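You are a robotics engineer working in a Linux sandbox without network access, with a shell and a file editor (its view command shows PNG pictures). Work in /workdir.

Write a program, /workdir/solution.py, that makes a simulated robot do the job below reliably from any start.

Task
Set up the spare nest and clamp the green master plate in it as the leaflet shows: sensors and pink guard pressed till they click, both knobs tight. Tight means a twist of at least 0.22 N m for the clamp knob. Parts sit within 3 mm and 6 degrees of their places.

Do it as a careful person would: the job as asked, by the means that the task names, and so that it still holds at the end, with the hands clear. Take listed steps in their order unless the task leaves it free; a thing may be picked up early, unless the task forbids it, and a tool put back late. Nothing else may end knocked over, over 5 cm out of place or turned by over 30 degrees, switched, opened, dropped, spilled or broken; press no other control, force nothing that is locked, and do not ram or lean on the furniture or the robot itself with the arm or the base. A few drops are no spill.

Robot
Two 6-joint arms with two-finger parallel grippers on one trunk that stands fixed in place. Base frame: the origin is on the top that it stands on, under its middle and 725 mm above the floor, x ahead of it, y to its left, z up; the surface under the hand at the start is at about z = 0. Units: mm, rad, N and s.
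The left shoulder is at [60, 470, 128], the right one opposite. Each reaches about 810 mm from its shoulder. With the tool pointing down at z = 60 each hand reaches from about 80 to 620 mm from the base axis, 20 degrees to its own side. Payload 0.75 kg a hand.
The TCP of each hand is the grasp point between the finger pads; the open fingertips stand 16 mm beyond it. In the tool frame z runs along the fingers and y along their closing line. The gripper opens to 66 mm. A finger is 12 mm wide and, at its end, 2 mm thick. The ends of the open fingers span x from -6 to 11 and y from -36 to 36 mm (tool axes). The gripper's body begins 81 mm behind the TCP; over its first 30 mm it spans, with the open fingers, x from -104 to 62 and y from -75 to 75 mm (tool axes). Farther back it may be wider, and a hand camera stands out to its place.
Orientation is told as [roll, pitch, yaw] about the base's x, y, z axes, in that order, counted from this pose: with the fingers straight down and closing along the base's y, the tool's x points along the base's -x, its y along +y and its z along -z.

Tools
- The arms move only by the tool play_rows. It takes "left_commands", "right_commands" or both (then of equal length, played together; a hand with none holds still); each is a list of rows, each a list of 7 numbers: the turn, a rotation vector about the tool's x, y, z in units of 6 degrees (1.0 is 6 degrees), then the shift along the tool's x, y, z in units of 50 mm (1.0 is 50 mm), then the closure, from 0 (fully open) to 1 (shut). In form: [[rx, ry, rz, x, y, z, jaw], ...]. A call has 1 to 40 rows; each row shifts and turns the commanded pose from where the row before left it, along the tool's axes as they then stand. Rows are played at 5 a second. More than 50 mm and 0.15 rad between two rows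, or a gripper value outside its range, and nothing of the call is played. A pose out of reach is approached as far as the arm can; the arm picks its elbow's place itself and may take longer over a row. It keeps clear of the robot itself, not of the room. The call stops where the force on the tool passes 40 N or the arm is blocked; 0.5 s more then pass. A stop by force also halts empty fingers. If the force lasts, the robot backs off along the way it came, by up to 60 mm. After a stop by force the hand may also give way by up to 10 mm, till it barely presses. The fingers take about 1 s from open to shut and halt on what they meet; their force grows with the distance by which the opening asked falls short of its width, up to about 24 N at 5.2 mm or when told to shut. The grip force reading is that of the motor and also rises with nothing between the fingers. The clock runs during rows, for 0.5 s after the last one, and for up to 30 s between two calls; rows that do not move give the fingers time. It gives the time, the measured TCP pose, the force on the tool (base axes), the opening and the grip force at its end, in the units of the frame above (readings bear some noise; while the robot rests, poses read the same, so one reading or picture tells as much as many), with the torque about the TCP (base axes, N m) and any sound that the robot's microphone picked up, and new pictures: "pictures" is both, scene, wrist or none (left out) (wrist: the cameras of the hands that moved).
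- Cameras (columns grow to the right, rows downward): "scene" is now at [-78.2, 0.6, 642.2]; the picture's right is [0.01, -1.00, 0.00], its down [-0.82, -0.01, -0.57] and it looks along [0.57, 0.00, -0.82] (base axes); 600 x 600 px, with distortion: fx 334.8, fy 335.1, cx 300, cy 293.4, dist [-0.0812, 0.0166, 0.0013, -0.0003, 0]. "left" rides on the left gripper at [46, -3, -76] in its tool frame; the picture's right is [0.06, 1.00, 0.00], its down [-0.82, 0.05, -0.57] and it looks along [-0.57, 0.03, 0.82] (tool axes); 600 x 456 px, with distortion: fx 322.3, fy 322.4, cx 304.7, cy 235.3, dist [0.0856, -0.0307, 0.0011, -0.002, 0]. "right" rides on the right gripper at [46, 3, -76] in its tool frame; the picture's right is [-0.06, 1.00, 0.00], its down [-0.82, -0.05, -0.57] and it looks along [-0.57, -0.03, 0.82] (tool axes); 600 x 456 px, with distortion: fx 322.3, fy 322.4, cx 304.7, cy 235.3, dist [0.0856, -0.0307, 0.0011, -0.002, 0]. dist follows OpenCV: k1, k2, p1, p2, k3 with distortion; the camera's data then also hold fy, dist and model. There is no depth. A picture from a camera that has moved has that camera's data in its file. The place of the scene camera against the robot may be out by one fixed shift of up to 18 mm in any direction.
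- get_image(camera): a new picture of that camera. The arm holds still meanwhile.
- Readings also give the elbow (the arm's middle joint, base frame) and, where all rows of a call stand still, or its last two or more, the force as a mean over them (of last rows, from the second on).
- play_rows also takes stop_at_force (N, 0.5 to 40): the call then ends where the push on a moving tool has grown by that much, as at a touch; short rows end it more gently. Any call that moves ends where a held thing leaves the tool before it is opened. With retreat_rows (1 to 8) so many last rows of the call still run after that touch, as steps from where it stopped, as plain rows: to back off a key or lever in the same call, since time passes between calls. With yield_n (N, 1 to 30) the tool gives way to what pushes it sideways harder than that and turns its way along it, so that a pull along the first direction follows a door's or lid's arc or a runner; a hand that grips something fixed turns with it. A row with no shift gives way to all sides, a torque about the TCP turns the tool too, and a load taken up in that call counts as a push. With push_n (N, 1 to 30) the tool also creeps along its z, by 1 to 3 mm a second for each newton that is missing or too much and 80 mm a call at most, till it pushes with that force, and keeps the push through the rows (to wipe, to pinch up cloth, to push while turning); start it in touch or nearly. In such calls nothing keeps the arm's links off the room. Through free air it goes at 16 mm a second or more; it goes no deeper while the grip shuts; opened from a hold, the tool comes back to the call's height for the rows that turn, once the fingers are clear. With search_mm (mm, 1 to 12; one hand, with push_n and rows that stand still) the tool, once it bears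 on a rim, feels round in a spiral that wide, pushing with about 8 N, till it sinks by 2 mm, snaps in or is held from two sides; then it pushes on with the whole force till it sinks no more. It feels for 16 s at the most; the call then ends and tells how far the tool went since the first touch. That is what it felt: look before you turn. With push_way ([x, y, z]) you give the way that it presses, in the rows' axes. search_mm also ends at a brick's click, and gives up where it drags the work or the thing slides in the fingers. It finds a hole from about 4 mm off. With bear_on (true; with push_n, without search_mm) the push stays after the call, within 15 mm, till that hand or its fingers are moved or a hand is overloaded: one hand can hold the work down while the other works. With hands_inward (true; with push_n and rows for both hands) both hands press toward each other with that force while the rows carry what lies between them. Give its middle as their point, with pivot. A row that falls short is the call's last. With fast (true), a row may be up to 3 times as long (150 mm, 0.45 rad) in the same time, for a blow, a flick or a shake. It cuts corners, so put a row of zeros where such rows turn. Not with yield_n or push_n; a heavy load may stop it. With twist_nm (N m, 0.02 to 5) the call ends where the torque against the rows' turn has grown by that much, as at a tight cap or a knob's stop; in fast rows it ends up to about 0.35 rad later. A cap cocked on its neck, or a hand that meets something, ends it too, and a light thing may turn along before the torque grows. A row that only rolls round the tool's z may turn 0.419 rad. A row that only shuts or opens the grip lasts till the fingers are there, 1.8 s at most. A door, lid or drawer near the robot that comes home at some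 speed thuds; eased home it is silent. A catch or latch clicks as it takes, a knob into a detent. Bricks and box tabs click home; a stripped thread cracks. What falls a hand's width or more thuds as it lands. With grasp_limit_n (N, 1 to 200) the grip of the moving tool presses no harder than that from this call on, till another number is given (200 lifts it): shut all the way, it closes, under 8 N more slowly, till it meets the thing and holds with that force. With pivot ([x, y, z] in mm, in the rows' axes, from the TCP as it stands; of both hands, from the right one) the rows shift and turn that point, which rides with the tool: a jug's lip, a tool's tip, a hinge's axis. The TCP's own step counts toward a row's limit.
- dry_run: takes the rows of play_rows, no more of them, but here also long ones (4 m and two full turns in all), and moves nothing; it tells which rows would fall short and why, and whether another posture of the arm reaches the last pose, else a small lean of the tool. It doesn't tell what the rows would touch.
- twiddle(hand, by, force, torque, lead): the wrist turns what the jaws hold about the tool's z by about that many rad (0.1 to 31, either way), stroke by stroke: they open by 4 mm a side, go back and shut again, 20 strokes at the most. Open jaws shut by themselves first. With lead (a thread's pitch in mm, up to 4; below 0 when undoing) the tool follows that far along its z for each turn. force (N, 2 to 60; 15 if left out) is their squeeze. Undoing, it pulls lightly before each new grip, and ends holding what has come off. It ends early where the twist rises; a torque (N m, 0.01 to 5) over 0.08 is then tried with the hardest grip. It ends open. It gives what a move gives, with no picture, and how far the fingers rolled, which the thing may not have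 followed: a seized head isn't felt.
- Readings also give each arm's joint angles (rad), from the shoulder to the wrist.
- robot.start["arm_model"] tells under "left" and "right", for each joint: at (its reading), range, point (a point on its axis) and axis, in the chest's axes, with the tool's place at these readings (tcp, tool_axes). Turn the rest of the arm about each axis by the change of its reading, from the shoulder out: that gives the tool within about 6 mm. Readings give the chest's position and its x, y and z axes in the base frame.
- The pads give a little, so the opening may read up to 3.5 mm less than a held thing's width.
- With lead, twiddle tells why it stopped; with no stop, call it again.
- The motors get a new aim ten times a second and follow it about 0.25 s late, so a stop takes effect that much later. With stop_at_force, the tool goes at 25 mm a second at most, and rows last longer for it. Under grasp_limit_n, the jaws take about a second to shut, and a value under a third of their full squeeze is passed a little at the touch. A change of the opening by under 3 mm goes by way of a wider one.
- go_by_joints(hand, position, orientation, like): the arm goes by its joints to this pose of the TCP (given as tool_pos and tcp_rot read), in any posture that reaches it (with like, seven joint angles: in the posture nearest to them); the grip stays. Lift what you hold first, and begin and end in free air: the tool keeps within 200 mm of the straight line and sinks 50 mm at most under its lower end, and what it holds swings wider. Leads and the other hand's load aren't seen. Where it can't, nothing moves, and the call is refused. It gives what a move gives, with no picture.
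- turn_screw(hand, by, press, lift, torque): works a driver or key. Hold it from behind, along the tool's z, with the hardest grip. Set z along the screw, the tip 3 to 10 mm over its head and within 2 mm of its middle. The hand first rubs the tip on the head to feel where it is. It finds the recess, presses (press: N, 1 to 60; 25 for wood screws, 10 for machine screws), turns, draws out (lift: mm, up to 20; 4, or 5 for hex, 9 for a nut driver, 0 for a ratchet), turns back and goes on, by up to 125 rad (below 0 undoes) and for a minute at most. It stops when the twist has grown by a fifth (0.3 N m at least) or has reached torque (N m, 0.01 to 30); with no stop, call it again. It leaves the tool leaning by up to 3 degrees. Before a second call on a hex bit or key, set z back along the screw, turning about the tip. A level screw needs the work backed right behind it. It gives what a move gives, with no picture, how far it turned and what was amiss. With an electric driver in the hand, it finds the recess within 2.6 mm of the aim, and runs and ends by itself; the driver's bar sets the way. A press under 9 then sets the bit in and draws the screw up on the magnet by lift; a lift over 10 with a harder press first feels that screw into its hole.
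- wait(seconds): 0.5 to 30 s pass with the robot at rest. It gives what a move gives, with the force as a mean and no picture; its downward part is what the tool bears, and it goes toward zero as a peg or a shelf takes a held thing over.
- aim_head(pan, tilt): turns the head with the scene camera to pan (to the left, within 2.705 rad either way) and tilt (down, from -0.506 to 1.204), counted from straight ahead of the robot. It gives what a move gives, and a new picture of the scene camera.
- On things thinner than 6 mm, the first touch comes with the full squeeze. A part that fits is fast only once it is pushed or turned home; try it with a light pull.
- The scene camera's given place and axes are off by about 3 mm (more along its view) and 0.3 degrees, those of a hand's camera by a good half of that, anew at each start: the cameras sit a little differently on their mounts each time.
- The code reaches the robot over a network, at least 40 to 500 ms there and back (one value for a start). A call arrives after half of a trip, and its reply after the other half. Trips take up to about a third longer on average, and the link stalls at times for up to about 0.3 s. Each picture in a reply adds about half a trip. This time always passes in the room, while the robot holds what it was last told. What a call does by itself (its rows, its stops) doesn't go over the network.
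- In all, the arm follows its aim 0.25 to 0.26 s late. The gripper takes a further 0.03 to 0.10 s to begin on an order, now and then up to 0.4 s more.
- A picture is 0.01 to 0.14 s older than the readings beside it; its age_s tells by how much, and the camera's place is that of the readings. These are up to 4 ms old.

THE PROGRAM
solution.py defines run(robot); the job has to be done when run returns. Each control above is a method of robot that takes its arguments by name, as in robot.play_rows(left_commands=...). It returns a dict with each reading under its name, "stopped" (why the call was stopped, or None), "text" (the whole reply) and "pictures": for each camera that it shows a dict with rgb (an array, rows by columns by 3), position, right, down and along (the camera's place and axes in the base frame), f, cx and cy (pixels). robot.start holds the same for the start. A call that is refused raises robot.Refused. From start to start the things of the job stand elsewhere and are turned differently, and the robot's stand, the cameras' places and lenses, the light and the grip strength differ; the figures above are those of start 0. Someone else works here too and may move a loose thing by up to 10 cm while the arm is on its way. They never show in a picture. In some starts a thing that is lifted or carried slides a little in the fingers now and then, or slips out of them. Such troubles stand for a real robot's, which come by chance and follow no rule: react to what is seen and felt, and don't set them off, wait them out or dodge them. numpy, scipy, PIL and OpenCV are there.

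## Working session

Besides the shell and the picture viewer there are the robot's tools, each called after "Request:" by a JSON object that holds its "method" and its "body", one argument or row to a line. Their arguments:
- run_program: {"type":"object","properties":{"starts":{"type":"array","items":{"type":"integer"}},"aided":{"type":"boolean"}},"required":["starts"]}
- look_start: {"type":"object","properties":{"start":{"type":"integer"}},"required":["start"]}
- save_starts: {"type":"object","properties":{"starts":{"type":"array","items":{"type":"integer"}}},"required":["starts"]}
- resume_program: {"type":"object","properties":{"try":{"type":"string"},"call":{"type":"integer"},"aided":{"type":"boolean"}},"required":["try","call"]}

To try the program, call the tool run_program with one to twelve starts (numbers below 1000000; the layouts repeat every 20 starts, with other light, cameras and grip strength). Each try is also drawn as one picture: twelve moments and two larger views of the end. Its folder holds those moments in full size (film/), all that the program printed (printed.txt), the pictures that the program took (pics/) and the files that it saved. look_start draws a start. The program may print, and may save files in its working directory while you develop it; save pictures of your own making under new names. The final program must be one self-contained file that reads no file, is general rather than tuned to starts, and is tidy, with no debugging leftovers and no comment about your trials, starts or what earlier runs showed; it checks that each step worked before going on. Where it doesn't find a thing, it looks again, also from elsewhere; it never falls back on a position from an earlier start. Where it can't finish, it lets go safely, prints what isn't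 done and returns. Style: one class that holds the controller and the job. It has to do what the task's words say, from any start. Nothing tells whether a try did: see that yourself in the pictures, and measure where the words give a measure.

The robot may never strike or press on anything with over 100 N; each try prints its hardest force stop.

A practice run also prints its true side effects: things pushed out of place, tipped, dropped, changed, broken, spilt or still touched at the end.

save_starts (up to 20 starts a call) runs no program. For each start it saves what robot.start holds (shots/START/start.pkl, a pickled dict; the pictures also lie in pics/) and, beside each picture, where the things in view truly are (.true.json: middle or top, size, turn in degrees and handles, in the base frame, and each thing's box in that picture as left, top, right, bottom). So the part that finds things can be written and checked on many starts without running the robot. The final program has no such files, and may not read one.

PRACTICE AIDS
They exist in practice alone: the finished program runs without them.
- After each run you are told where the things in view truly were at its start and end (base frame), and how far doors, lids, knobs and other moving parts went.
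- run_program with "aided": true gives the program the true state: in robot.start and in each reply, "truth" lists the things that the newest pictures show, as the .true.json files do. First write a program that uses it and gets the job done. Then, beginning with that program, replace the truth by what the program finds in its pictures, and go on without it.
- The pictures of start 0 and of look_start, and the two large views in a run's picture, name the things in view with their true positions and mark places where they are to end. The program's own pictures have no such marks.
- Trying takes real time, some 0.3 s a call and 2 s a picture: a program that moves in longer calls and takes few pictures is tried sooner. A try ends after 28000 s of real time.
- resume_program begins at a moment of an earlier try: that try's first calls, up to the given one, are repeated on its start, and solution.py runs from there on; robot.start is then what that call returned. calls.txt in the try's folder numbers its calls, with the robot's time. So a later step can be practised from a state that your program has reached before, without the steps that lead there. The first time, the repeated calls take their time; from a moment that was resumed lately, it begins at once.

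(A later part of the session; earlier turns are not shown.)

```bash
cd /workdir && ls src dev tmp | head -120 && wc -l src/*.py
```

```text
dev:
aid.py
drop.py
dry.py
ed.py
pics.py
rec.py
state.py
sv.py
tl.py
util.py

src:
a_math.py
b_shapes.py
c_vision.py
d_gripper.py
e_kinds.py
f_finding.py
l_const.py
m_job.py
n_handle.py
o_search.py

tmp:
a.png
aimlog.py
an3.py
an4.py
an5.py
att.py
b.png
ba.py
ba2.py
c.png
c1.py
c2.py
cm.py
col.py
det.py
det.txt
dist.png
dry1.txt
dry2.txt
e1.py
e2.py
e3.py
e4.py
elb.py
elev.py
err.py
fing.py
fing2.py
fl.py
grab.py
grip.py
ik.pkl
ikfit.py
ikfit2.py
kn.py
lag.py
lag2.py
lag3.py
lag4.py
lag5.py
leads.py
leaf.py
leaflet.png
lk.py
lo.py
log.pkl
m0.png
m12.png
m16.png
m4.png
m8.png
n2.py
near.py
nestba.py
o1
o2
o_new.txt
o_old.txt
ob.py
p2.py
plateba.py
prof.py
prof2.py
push.py
rails.py
reach.py
rec.pkl
seg.sh
sh.py
sits.py
src_019
src_020
src_021
state.py
stitch.py
stops.py
t1.py
t2.py
t3.py
t4.py
t5.py
t6.py
t7.py
t8.py
t8b.py
us.py
v1.py
v2.py
why.py
   142 src/a_math.py
   193 src/b_shapes.py
   179 src/c_vision.py
    94 src/d_gripper.py
   102 src/e_kinds.py
   277 src/f_finding.py
    23 src/l_const.py
   317 src/m_job.py
   401 src/n_handle.py
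   298 src/o_search.py
  2026 total
```

View /workdir/tmp/a.png

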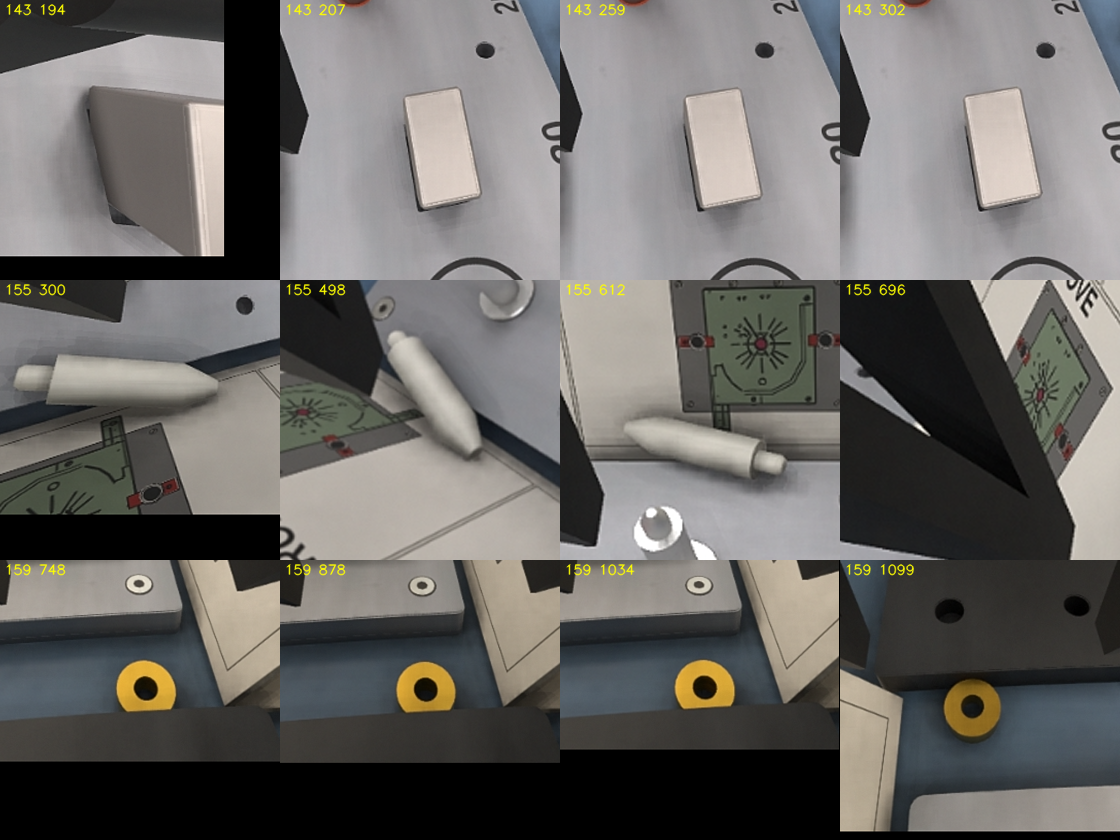

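```bash
cd /workdir && cat src/e_kinds.py src/f_finding.py src/l_const.py
```

```text
# ---------------------------------------------------------------------------- kinds of parts

ACROSS, BACKWARDS, ALONG, ENDWISE = np.eye(4), turn(z=np.pi), turn(z=np.pi / 2), turn(x=np.pi / 2)
UPRIGHT, FLAT, ON_END, UPSIDE_DOWN = np.eye(4), turn(x=np.pi / 2), turn(y=np.pi / 2), turn(y=np.pi)
# How far a part may differ from its guessed pose (shifts, turns).
RESTING = np.array([20, 20, 0.5, 0.004, 0.004, 0.3])
RAISED = np.array([20, 20, 6, 0.03, 0.03, 0.3])
LEANING = np.array([20, 20, 1.5, 0.3, 0.3, 0.3])
# By the number of a part's spins: the rests from which it can come to lean on something, and by how many degrees.
LEANS = {1: [(UPRIGHT, (-50, 50)), (FLAT, (-50, 50))], 2: [(FLAT, (-40, 40)), (ALONG @ FLAT, (-40, 40))],
         24: [(UPRIGHT, (35, 62, 118, 145))]}
POOR_GRIP_COST = 8.0
# The share of a part's creases that a good picture shows, where that is less than usual.
CLARITY = {"sensor": 0.7, "pin": 0.66, "finger": 0.8, "knob": 0.74, "guard": 0.76}


def all_round(tilts, spins):
    """Each tilt at every heading that looks different."""
    counts = [1 if spins > 2 and abs(tilt[2, 2]) > 0.99 else 12 if spins == 2 else 24 for tilt in tilts]
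    return [turn(z=index * np.pi / 12) @ tilt for tilt, count in zip(tilts, counts) for index in range(count)]


def grasps_of(shape, grips, pad, cost):
    """The tool's poses in the part's axes, pitched all round each closing axis."""
    grasps = []
    for height, closing, width, depths in grips:
        for (rank, depth), pitch in product(enumerate(depths), np.radians(np.arange(-180, 180, 10 if cost else 5))):
            tool = shift(z=height) @ closing @ turn(y=pitch) @ TOOL_DOWN @ shift(x=-pad, z=-depth)
            if distance(shape, carry(tool, finger_points(width + 2))).min() > 0:
                grasps.append(SimpleNamespace(tool=tool, width=width, cost=cost + 0.4 * rank + width / 100))
    return grasps


def swivelled(kind, pose, angle):
    """The pose turned about the upright through the part's middle."""
    middle = shift(*carry(pose, kind.middle))
    return middle @ turn(z=angle) @ inverse(middle) @ pose


def kind_of(name, grips, rests, mouth, poor_grips=(), flips=False, spins=24, pad=2.5, seat_lean=1.1):
    """A kind of part.

    A grip is (height on the part's axis, closing axis, width, depths toward the fingertips), a rest
    is (attitude, cost of setting it down so), and the mouth is how far above its seat it first meets it.
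    """
    shape = SHAPES[name]
    middle = shift(z=shape.bounds[1][2] / 2)
    overturns = (np.eye(4), middle @ turn(x=np.pi) @ inverse(middle)) if flips else (np.eye(4),)
    centred = [(attitude @ inverse(middle), cost) for attitude, cost in rests]
    return SimpleNamespace(
        name=name, shape=shape, points=surface_points(shape), middle=middle[:3, 3], colour=shape.colours[-1],
        clarity=CLARITY.get(name, 0.88), has_stem=name in ("sensor", "pin", "post"), spins=spins, is_round=spins > 2,
        symmetries=np.array([turn(z=2 * np.pi * spin / spins) @ overturn for overturn in overturns for spin in range(spins)]),
        attitudes=all_round([UPRIGHT] + [attitude for attitude, _ in rests if attitude is not UPRIGHT], spins),
        leanings=all_round([turn(y=angle) @ rest for rest, angles in LEANS[spins] for angle in np.radians(angles)], spins),
        rests=[(shift(z=-carry(pose, shape.hull)[:, 2].min()) @ pose, cost) for pose, cost in centred],
        grasps=grasps_of(shape, grips, pad, 0) + grasps_of(shape, poor_grips, pad, POOR_GRIP_COST), mouth=mouth, seat_lean=seat_lean)


def block_kind(name, mouth, depth):
    length, width, height = np.subtract(*SHAPES[name].bounds[::-1])
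    sizes = (ACROSS, width), (ALONG, length), (ENDWISE, height)
    grips = [(height / 2, closing, size, (depth, 14)) for closing, size in sizes if size < 58]
    return kind_of(name, grips, [(UPRIGHT, 0), (FLAT, 1), (ON_END, 1.5)], mouth, flips=True, spins=2)


KINDS = {kind.name: kind for kind in (
    kind_of("sensor", [(32, ACROSS, 18, (4.5, 11))], [(UPRIGHT, 2), (ON_END, 1), (UPSIDE_DOWN, 0)], 11, [(22.3, ENDWISE, 44.6, (11,))]),
    block_kind("long block", 12, 9),
    block_kind("medium block", 12, 9),
    block_kind("short block", 12, 9),
    kind_of("pin", [(33, ACROSS, 15, (4.5, 11))], [(UPRIGHT, 3), (turn(y=np.radians(100)), 1)], 11, [(43, ACROSS, 15, (12,))]),
    kind_of("post", [(36, ACROSS, 16, (2, 11.5))], [(ON_END, 1)], 11, [(17, ACROSS, 16, (12,)), (53, ACROSS, 16, (12,))]),
    block_kind("pillar", 70, 6),
    kind_of("plate", [(PLATE_TOP + 6, closing, 8, (13,)) for closing in (ALONG, ALONG @ BACKWARDS)], [(UPRIGHT, 0)], 10,
            spins=1, seat_lean=0.27),
    kind_of("finger", [(5, closing @ spin, width, (12.5, 14.5)) for closing, width in ((ACROSS, 22), (ENDWISE, 10)) for spin in (ACROSS, BACKWARDS)],
            [(UPRIGHT, 0), (FLAT, 1), (ON_END, 1)], 27,
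            [(5, shift(x=along) @ closing @ spin, width, (13.5,)) for along in (-24, 24) for closing, width in ((ACROSS, 22), (ENDWISE, 10))
             for spin in (ACROSS, BACKWARDS)], flips=True, spins=1),
    kind_of("collar", [(4.5, ACROSS, 22, (13, 14.7))], [(UPRIGHT, 0), (ON_END, 3)], 17, [(4.5, ENDWISE, 9, (11,))], flips=True),
    kind_of("knob", [(21.5, ACROSS, 34, (9, 12))], [(UPRIGHT, 0), (ON_END, 1), (UPSIDE_DOWN, 0)], 8, [(15.1, ENDWISE, 30.3, (11,))],
            pad=0, seat_lean=0.02),
    kind_of("guard", [(11, ACROSS, 25.5, (9, 12))], [(UPRIGHT, 0), (ON_END, 1), (UPSIDE_DOWN, 0)], 8, [(10.8, ENDWISE, 21.6, (11,))],
            seat_lean=0.5))}


def leaflet_steps():
    """The leaflet's steps in their order, each a list of kinds of parts with their seats in the nest's axes."""
    clamps = [shift(STUD_X, side * STUD_Y) @ turn(z=side * np.pi / 2) for side in (-1, 1)]
    return [[("sensor", shift(x, y, NEST_FLOOR)) for x, y in SOCKETS],
            [(name, shift(x, y, NEST_FLOOR - 1) @ ALONG) for name, (x, y, _, _) in POCKETS.items()],
            [("pin", shift(x, y, NEST_FLOOR)) for x, y in PIN_HOLES],
            [("post", shift(x, y, NEST_FLOOR)) for x, y in POST_HOLES],
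            [("pillar", clamp @ shift(x=12.5, z=NEST_TOP)) for clamp in clamps],
            [("plate", shift(*PLATE_SEAT))],
            [("finger", clamp @ shift(z=59)) for clamp in clamps],
            [("collar", clamp @ shift(z=69)) for clamp in clamps],
            [("knob", clamp @ shift(z=78)) for clamp in clamps],
            [("guard", shift(*PLATE_SEAT) @ shift(z=PLATE_TOP + 2))]]


# ---------------------------------------------------------------------------- finding things

def thing_of(kind, shape, pose, spread=RESTING):
    return SimpleNamespace(kind=kind, shape=shape, pose=pose, spread=spread, range=400.0, quality=1.0)


def tints_of(view):
    """Redness, blueness and brightness, as logarithms."""
    red, green, blue = np.moveaxis(np.log(cv2.GaussianBlur(view.rgb, (0, 0), 0.8) + 4), -1, 0)
    return np.stack([red - green, blue - green, (red + green + blue) / 3], -1)


def bench_tint(view, nest):
    """The tint of the bench, from a strip in front of the nest and beside it."""
    strip = np.concatenate([polygon(corners(0, 0, 0, 145 + gap, 175 + gap), ANY_TONE)[:, 0] for gap in (20, 35, 50)])
    pixels = project(view, carry(nest.pose, strip[strip[:, 0] < 0]))
    return sample(tints_of(view), pixels[sample(view.free, pixels) > 0.99])


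def local_mean(values, chosen, width, inertia):
    """The mean of the chosen values around each pixel, drawn to zero where few are chosen."""
    weights = chosen.astype(np.float32)
    return cv2.blur(values * weights, (width, width)) / (cv2.blur(weights, (width, width)) + inertia)


def colour_masks(view, bench):
    """Which pixels could be of each colour, judged against the bench's tint."""
    red, blue, light = np.moveaxis(tints_of(view) - bench, -1, 0)
    plain = (red < 0.4) & (blue > -0.5)
    light = light - local_mean(light, plain & (red - blue < 0.14) & (light > -0.9), 161, 0.03)
    masks = {"bench": plain & (red - blue < 0.14) & (light > -0.8), "green": plain & (blue < -0.08 - 1.05 * red) & (light > -0.5),
             "orange": (red > 0.6) & (blue < -0.3 * red), "red": (red > 0.6) & (blue > -0.42 * red) & (blue < -0.05 * red),
             "pink": (red > 0.4) & (blue > -0.03 - 0.1 * red), "brass": (red < 0.7) & (blue < -0.6)}
    neutral = plain & ~masks["bench"] & ~masks["green"]
    return {**masks, "grey": neutral & (light > -0.75), "black": neutral & (light < -0.25),
            "dark": neutral & (light < 0), "light": light}


def in_front(view, hull):
    """The convex hull cut off just in front of the camera."""
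    depths = (hull - view.pose[:3, 3]) @ view.pose[:3, 2] - 30
    kept, cut = hull[depths > 0], hull[depths <= 0, None]
    shares = depths[depths > 0] / (depths[depths > 0] - depths[depths <= 0, None])
    return np.r_[kept, (kept + shares[..., None] * (cut - kept)).reshape(-1, 3)]


def silhouettes(view, things, corner=(0, 0), size=None):
    """For each colour, the pixels that the things' solids of that colour cover."""
    covers = {}
    for thing in things:
        for solid, colour in zip(thing.shape.solids, thing.shape.colours):
            points = in_front(view, carry(thing.pose, hull_points(solid)))
            if len(points):
                paint_hull(covers.setdefault(colour, np.zeros(size or view.free.shape, np.uint8)), project(view, points) - corner, 1)
    return covers


def union(masks, like):
    return np.any([np.zeros(like.shape, bool), *masks], 0)


def widened(mask, radius):
    return cv2.dilate(mask.astype(np.uint8), cv2.getStructuringElement(cv2.MORPH_ELLIPSE, (2 * radius + 1, 2 * radius + 1))) > 0


def odd_patches(view, colours, nest):
    """Grey pixels on the grey nest that differ from their surroundings, away from its own markings."""
    light = colours["light"].astype(np.float32)
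    face, marks = (union(silhouettes(view, [thing_of("nest", shape, nest.pose)]).values(), light) for shape in (NEST_FACE, NEST_MARKS))
    bare = ~widened(~face | (view.free == 0), 4) & ~widened(marks, 4) & colours["grey"]
    odd = cv2.morphologyEx(light, cv2.MORPH_GRADIENT, np.ones((3, 3))) > 0.09
    for _ in range(2):
        odd |= np.abs(light - local_mean(light, bare & ~odd, 81, 1e-4)) > 0.15
    return ~widened(~widened(odd & bare, 4), 4)


def scene_of(view, tint, bench, supports):
    """What a search for parts needs to know of a view: colours, the bench, the size of a pixel, and supports (the nest first)."""
    grid = np.stack(np.meshgrid(*map(np.arange, view.free.shape[::-1])), -1)
    ground = at_height(view, grid, 0).reshape(*view.free.shape, 3)
    above = ground + (view.pose[:3, 3] - ground) * 50 / view.pose[2, 3]
    on_bench, over_bench = (((points[..., :2] > bench[0]) & (points[..., :2] < bench[1])).all(-1) for points in (ground, above))
    return SimpleNamespace(view=view, colours=colour_masks(view, tint), grid=grid, on_bench=on_bench, over_bench=over_bench | on_bench,
                           odd=np.zeros_like(on_bench), scale=np.linalg.norm(ground - view.pose[:3, 3], axis=-1) / view.focal[0],
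                           relief=relief_of(supports), supports=supports)


def account_for(scene, things):
    """Notes the pixels of each colour that no known thing accounts for, and how high the known parts stand in each pixel."""
    view, colours = scene.view, scene.colours
    covers = [widened(cover, 3) & colours[colour] if colour else widened(cover, 8) for colour, cover in silhouettes(view, things).items()]
    tops = np.zeros_like(view.free)
    for part in (thing for thing in things if thing.kind in KINDS and thing.kind != "plate"):
        covered = union(silhouettes(view, [part]).values(), tops)
        tops[covered] = np.maximum(tops[covered], carry(part.pose, part.shape.hull)[:, 2].max())
    vivid = union([colours[colour] for colour in ("orange", "red", "pink")], tops)
    left = ((scene.on_bench | scene.over_bench & vivid) & ~union(covers, tops) | scene.odd & ~widened(tops > 0, 4)) & (view.free > 0)
    scene.things, scene.tops = things, np.where(view.free > 0, tops, np.inf)
    scene.news = {colour: left & colours[colour] for colour in (*PART_COLOURS, "dark")}


def stem_height(scene, foot):
    """The height at which an upright stem stands here: on the bench, in a hole or on top of the nest."""
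    on_nest = carry(inverse(scene.supports[0].pose), foot)
    if distance(NEST, on_nest) < 0 and np.linalg.norm(NEST_HOLES - on_nest[:2], axis=1).min() > 6:
        return NEST_TOP
    return NEST_FLOOR * meets(scene.relief.core, shift(*foot)[None], np.zeros((1, 3)))[0]


def dropped(scene, kind, pose, freedom, pixel=None):
    """The pose slid along the line of sight (through the pixel, if given) till the part rests on what is under it."""
    eye, middle = scene.view.pose[:3, 3], carry(pose, kind.middle)
    way = middle - eye if pixel is None else rays(scene.view, [pixel])[0]
    points = carry(pose, kind.points) - middle

    def raised(rise):
        return eye + way * (np.reshape(rise, (-1, 1)) - points[:, 2].min() - eye[2]) / min(way[2], -1e-3)

    rises = np.arange(0.0, 101, 2)
    poses = np.tile(np.eye(4), (len(rises), 1, 1))
    poses[:, :3, 3] = raised(rises)
    if kind.has_stem and pose[2, 2] > 0.999:
        rise = stem_height(scene, raised(NEST_FLOOR)[0] * [1, 1, 0] + NEST_FLOOR * UP)
    else:
        gaps = headroom(scene.relief.exact if freedom is LEANING else scene.relief.core, poses, points)
        hidden = np.cumsum(headroom(scene.relief.core, poses[::-1], np.zeros((1, 3))) < 0)[::-1] > 0
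        lowest = np.argmax((gaps > -1.5) & ~hidden)
        rise = rises[lowest] - np.clip(gaps[lowest], -1.5, 1)
    return shift(*raised(rise)[0] - middle) @ pose


def silhouette_match(view, gains, kind, pose):
    """Slides the part's silhouette to where it gains the most; gives the gain and the slide in pixels."""
    pixels = project(view, carry(pose, kind.shape.hull))
    zoom = 40 / max(np.ptp(pixels, axis=0).max(), 40)
    small = seen_from(view, view.pose, focal=zoom * view.focal, centre=zoom * view.centre)
    low, size = np.floor(zoom * pixels.min(0)), np.ceil(zoom * np.ptp(pixels, axis=0)).astype(int) + 2
    window = np.c_[zoom * np.eye(2), size // 2 - low]
    scores = np.zeros(size[::-1] + 1, np.float32)
    for colour, stamp in silhouettes(small, [thing_of(kind.name, kind.shape, pose)], low, tuple(size[::-1])).items():
        scores += cv2.matchTemplate(cv2.warpAffine(gains[colour], window, tuple(2 * size)), stamp.astype(np.float32), cv2.TM_CCORR)
    _, score, _, place = cv2.minMaxLoc(scores)
    return score / zoom ** 2, (place - size // 2) / zoom


def agreement(scene, kind, pose):
    """The share of the part's silhouette that is in view, and the shares of that which have its colour and are unexplained."""
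    hull = carry(pose, kind.shape.hull)
    pixels = project(scene.view, hull)
    low, high = (np.clip(bound, -200, 800).astype(int) for bound in (pixels.min(0), pixels.max(0) + 2))
    covers = silhouettes(scene.view, [thing_of(kind.name, kind.shape, pose)], low, tuple(np.maximum(high - low, 1)[::-1]))
    pixels = np.argwhere(covers.get(kind.colour, [[0]])) + low[::-1]
    seen = pixels[((pixels >= 0) & (pixels < scene.tops.shape)).all(1)]
    seen = tuple(seen[scene.tops[tuple(seen.T)] < max(hull[:, 2].min(), 0) + 4].T)
    return len(seen[0]) / max(len(pixels), 1), *(masks[kind.colour][seen].sum() / max(len(seen[0]), 1) for masks in (scene.colours, scene.news))


def hole_contrast(view, pose, others):
    """How plainly the dowel hole of a clamp finger at this pose shows; a middling value where the view cannot tell."""
    rim = carry(pose, outline(view, DOWEL_HOLE, pose, others)[:, 0])
    if len(rim) < 12 or abs(unit(view.pose[:3, 3] - rim[0]) @ pose[:3, 2]) < 0.35:
        return 0.17
    rings = rim.mean(0) + (rim - rim.mean(0)) * np.reshape([0.1, 0.4, 0.7, 1, 2], (-1, 1, 1))
    *inside, outside = sample(view.tones, project(view, rings))
    face = np.median(outside, 0)
    return np.percentile(np.linalg.norm(inside - face, axis=-1), 75) / (np.linalg.norm(face) + 20)


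def is_reversed(view, part, pose, others=()):
    """Whether the part is a clamp finger that lies end for end to this pose."""
    return part.kind == "finger" and hole_contrast(view, pose @ BACKWARDS, others) > 2 * hole_contrast(view, pose, others) + 0.05


def fit_part(scene, kind, pose, freedom):
    """Fits a part that rests on what is under it, and rates it: its quality is about 1 for a true part."""
    others = [thing for thing in scene.things if distance(thing.shape, carry(inverse(thing.pose) @ pose, kind.middle)) < 80]
    for reaches in ((7, 5, 3), (3, 2, 1.5)):
        pose = dropped(scene, kind, pose, freedom)
        fit = fit_shape([scene.view], kind.shape, pose, freedom, carry(pose, kind.middle), others, reaches=reaches)
        pose = fit.pose
    part = thing_of(kind.name, kind.shape, pose, freedom)
    part.in_view, coloured, fresh = agreement(scene, kind, pose)
    part.quality = (min(fit.share / kind.clarity, 1.1) * min(coloured + 0.3, 1) * min(0.8 + 0.4 * fresh, 1) * min(fit.count / 35, 1)
                    * (0.92 if freedom is LEANING else 1) * (fresh > 0.12))
    part.merit = part.quality ** 3 * (fit.count + 60) * (0.85 if freedom is LEANING else 1) * (1 if pose[2, 2] > 0.99 else 0.8)
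    part.range = np.linalg.norm(carry(pose, kind.middle) - scene.view.pose[:3, 3]) / part.in_view if part.in_view else np.inf
    part.quality = min(part.quality, part.in_view - 0.06)
    return part


def identify(scene, seed, odds):
    """The part that best accounts for the unexplained pixels at the seed, given the odds for each kind."""
    kinds = [KINDS[name] for name in odds if scene.news[KINDS[name].colour][seed[1], seed[0]]]
    colours = scene.colours
    gains = {colour: np.where(scene.news[colour], 1, np.where(colours[colour], -0.1, -0.4 - 0.6 * colours["bench"]) * (scene.tops == 0)).astype(np.float32)
             for colour in {colour for kind in kinds for colour in kind.shape.colours}}
    around = at_height(scene.view, [seed], 20)[0, :2] + 25 * spokes(8)[:, :2]
    freedoms = [RESTING] + [LEANING] * bool(np.ptp(sample(scene.relief.near, (around - RELIEF_CORNER) / RELIEF_CELL)) > 4)
    matches = []
    for kind in kinds:
        for attitude in kind.attitudes + kind.leanings * (len(freedoms) > 1):
            is_rest = any(attitude is rest for rest in kind.attitudes)
            pose = dropped(scene, kind, attitude, RESTING if is_rest else LEANING, seed)
            score, slide = silhouette_match(scene.view, gains, kind, pose)
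            matches.append((score, kind, pose, seed + slide, is_rest))
    matches.sort(key=lambda match: -match[0])
    parts, tried = [], []
    for score, kind, pose, pixel, is_rest in matches:
        family = kind.name, *np.round(np.abs(pose[2, :3]) * is_rest, 1)
        if score > 0.6 * matches[0][0] and tried.count(family) < (2 if is_rest else 4):
            tried.append(family)
            for freedom in freedoms if is_rest else [LEANING]:
                start = dropped(scene, kind, pose, freedom, pixel)
                if agreement(scene, kind, start)[0] > 0.6 and not (freedom is LEANING and any(part.quality > 0.93 for part in parts)):
                    parts.append(fit_part(scene, kind, start, freedom))
    return max(parts, key=lambda part: part.merit * odds[part.kind], default=None)


def widest_patch(scene, kinds, allowed):
    """The middle pixel and half width of an unexplained patch that could be a part of one of these kinds."""
    for colour in PART_COLOURS:
        if any(KINDS[name].colour == colour for name in kinds):
            widths = cv2.distanceTransform((scene.news[colour] & allowed).astype(np.uint8), cv2.DIST_L2, 3) * scene.scale
            if widths.max() > PART_COLOURS[colour]:
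                return scene.grid.reshape(-1, 2)[widths.argmax()], widths.max()
    return None, 0.0


def new_parts(scene, odds):
    """Finds the parts that account for the unexplained patches of a near view."""
    found, open_to_search = [], ~widened(scene.view.free == 0, 8) & (scene.scale < 1.3)
    for _ in range(14):
        seed, width = widest_patch(scene, odds, open_to_search)
        if not width:
            break
        part = identify(scene, seed, odds)
        new_parts.log.append((seed, part and '%s q%.2f in%.2f' % (part.kind, part.quality, part.in_view)))
        if part and part.quality > 0.6:
            found.append(part)
            account_for(scene, scene.things + [part])
        open_to_search &= np.linalg.norm(scene.grid - seed, axis=-1) * scene.scale > (4 if found and part is found[-1] else 22) + width
    return found


new_parts.log = []


def find_large(scene, shape, headings, spread):
    """Finds the rack or the plate: the widest unexplained patch of its colour."""
    view, middle, colour = scene.view, shift(*np.mean(shape.bounds, 0)), shape.colours[0]
    patch = ~widened(~widened(scene.news[colour], 3), 3)
    seed = scene.grid.reshape(-1, 2)[cv2.distanceTransform(patch.astype(np.uint8), cv2.DIST_L2, 3).argmax()]
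    point = at_height(view, [seed], middle[2, 3] + 2 * spread[0])[0]
    gains, kind = {colour: np.where(patch, 1, -1).astype(np.float32)}, SimpleNamespace(name=colour, shape=shape)
    matches = [(*silhouette_match(view, gains, kind, shift(*point) @ turn(z=yaw) @ inverse(middle)), yaw)
               for yaw in np.arange(headings) * np.pi / 24]
    fits = []
    for _, slide, yaw in sorted(matches, key=lambda match: -match[0])[:6]:
        pivot = at_height(view, [seed + slide], point[2])[0]
        fits.append(best_fit([view], shape, shift(*pivot) @ turn(z=yaw) @ inverse(middle), [20, 20, *spread, 0.2],
                             pivot, (), (span(24, 2), span(24, 2), 0, 0, 0, span(0.06, 0.03)), reaches=(3, 2, 1.5)))
    return max(fits, key=lambda fit: fit.count * fit.share)


def find_fallen_plate(scene):
    """Finds the plate at any height and tilt: first on the outline of its colour, then on its own edges."""
    view, shape = scene.view, SHAPES["plate"]
    patch = widened(~widened(~widened(scene.news["green"], 2), 4), 2)
    stencil = seen_from(view, view.pose, tones=cv2.GaussianBlur(np.dstack([100 * patch.astype(np.float32)] * 3), (0, 0), 1))
    fits = [find_large(scene, shape, 48, [25, 0.1, 0.1])]
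    level = fits[0].pose
    for start in poses_around(level, level[:3, 3], 0, 0, 0, span(0.3, 0.3), span(0.3, 0.3), span(0.2, 0.2)):
        pose = fit_shape([stencil], PLATE_RIM, start, [30, 30, 30, 0.2, 0.2, 0.3], start[:3, 3], reaches=(24, 16, 10, 6, 3)).pose
        fits.append(fit_shape([view], shape, pose, [10, 10, 15, 0.1, 0.1, 0.1], pose[:3, 3], reaches=(3, 2, 1.5)))
    return max(fits, key=lambda fit: fit.count * fit.share)


# ---------------------------------------------------------------------------- the job

# Views of the nest: how far short of its middle and aside of it, height, lean and roll.
CALIBRATION_VIEWS = [(150, 0, 220, 0.05, 0.0), (70, 0, 165, 0.3, 0.0), (130, 70, 150, 0.0, 0.9),
                     (130, -70, 150, 0.0, -0.9), (40, 0, 160, 0.25, 2.3), (160, 0, 135, -0.15, 0.0)]
APPROACH = 50.0
FINGER_PLAY = 12.0
STIR_DEPTH = 4.5
PADS = np.array([2.5, 0.0, 11.0])
REGRASP_COST = 2.5
SKEW_COST = 4.0
TIGHT_COST = 8.0
RUBBING_COST = 16.0
CLUTTER_HEIGHT = 58.0
ROLL_LIMIT = 2.8
KNOB_TWIST = 0.3
KNOB_GRIP = 31.0
SURE, DOUBTFUL = 0.8, 0.6
CLICKING = ("sensor", "guard")
MOST_SETBACKS = 45
TIME_LIMIT = 3600.0
```

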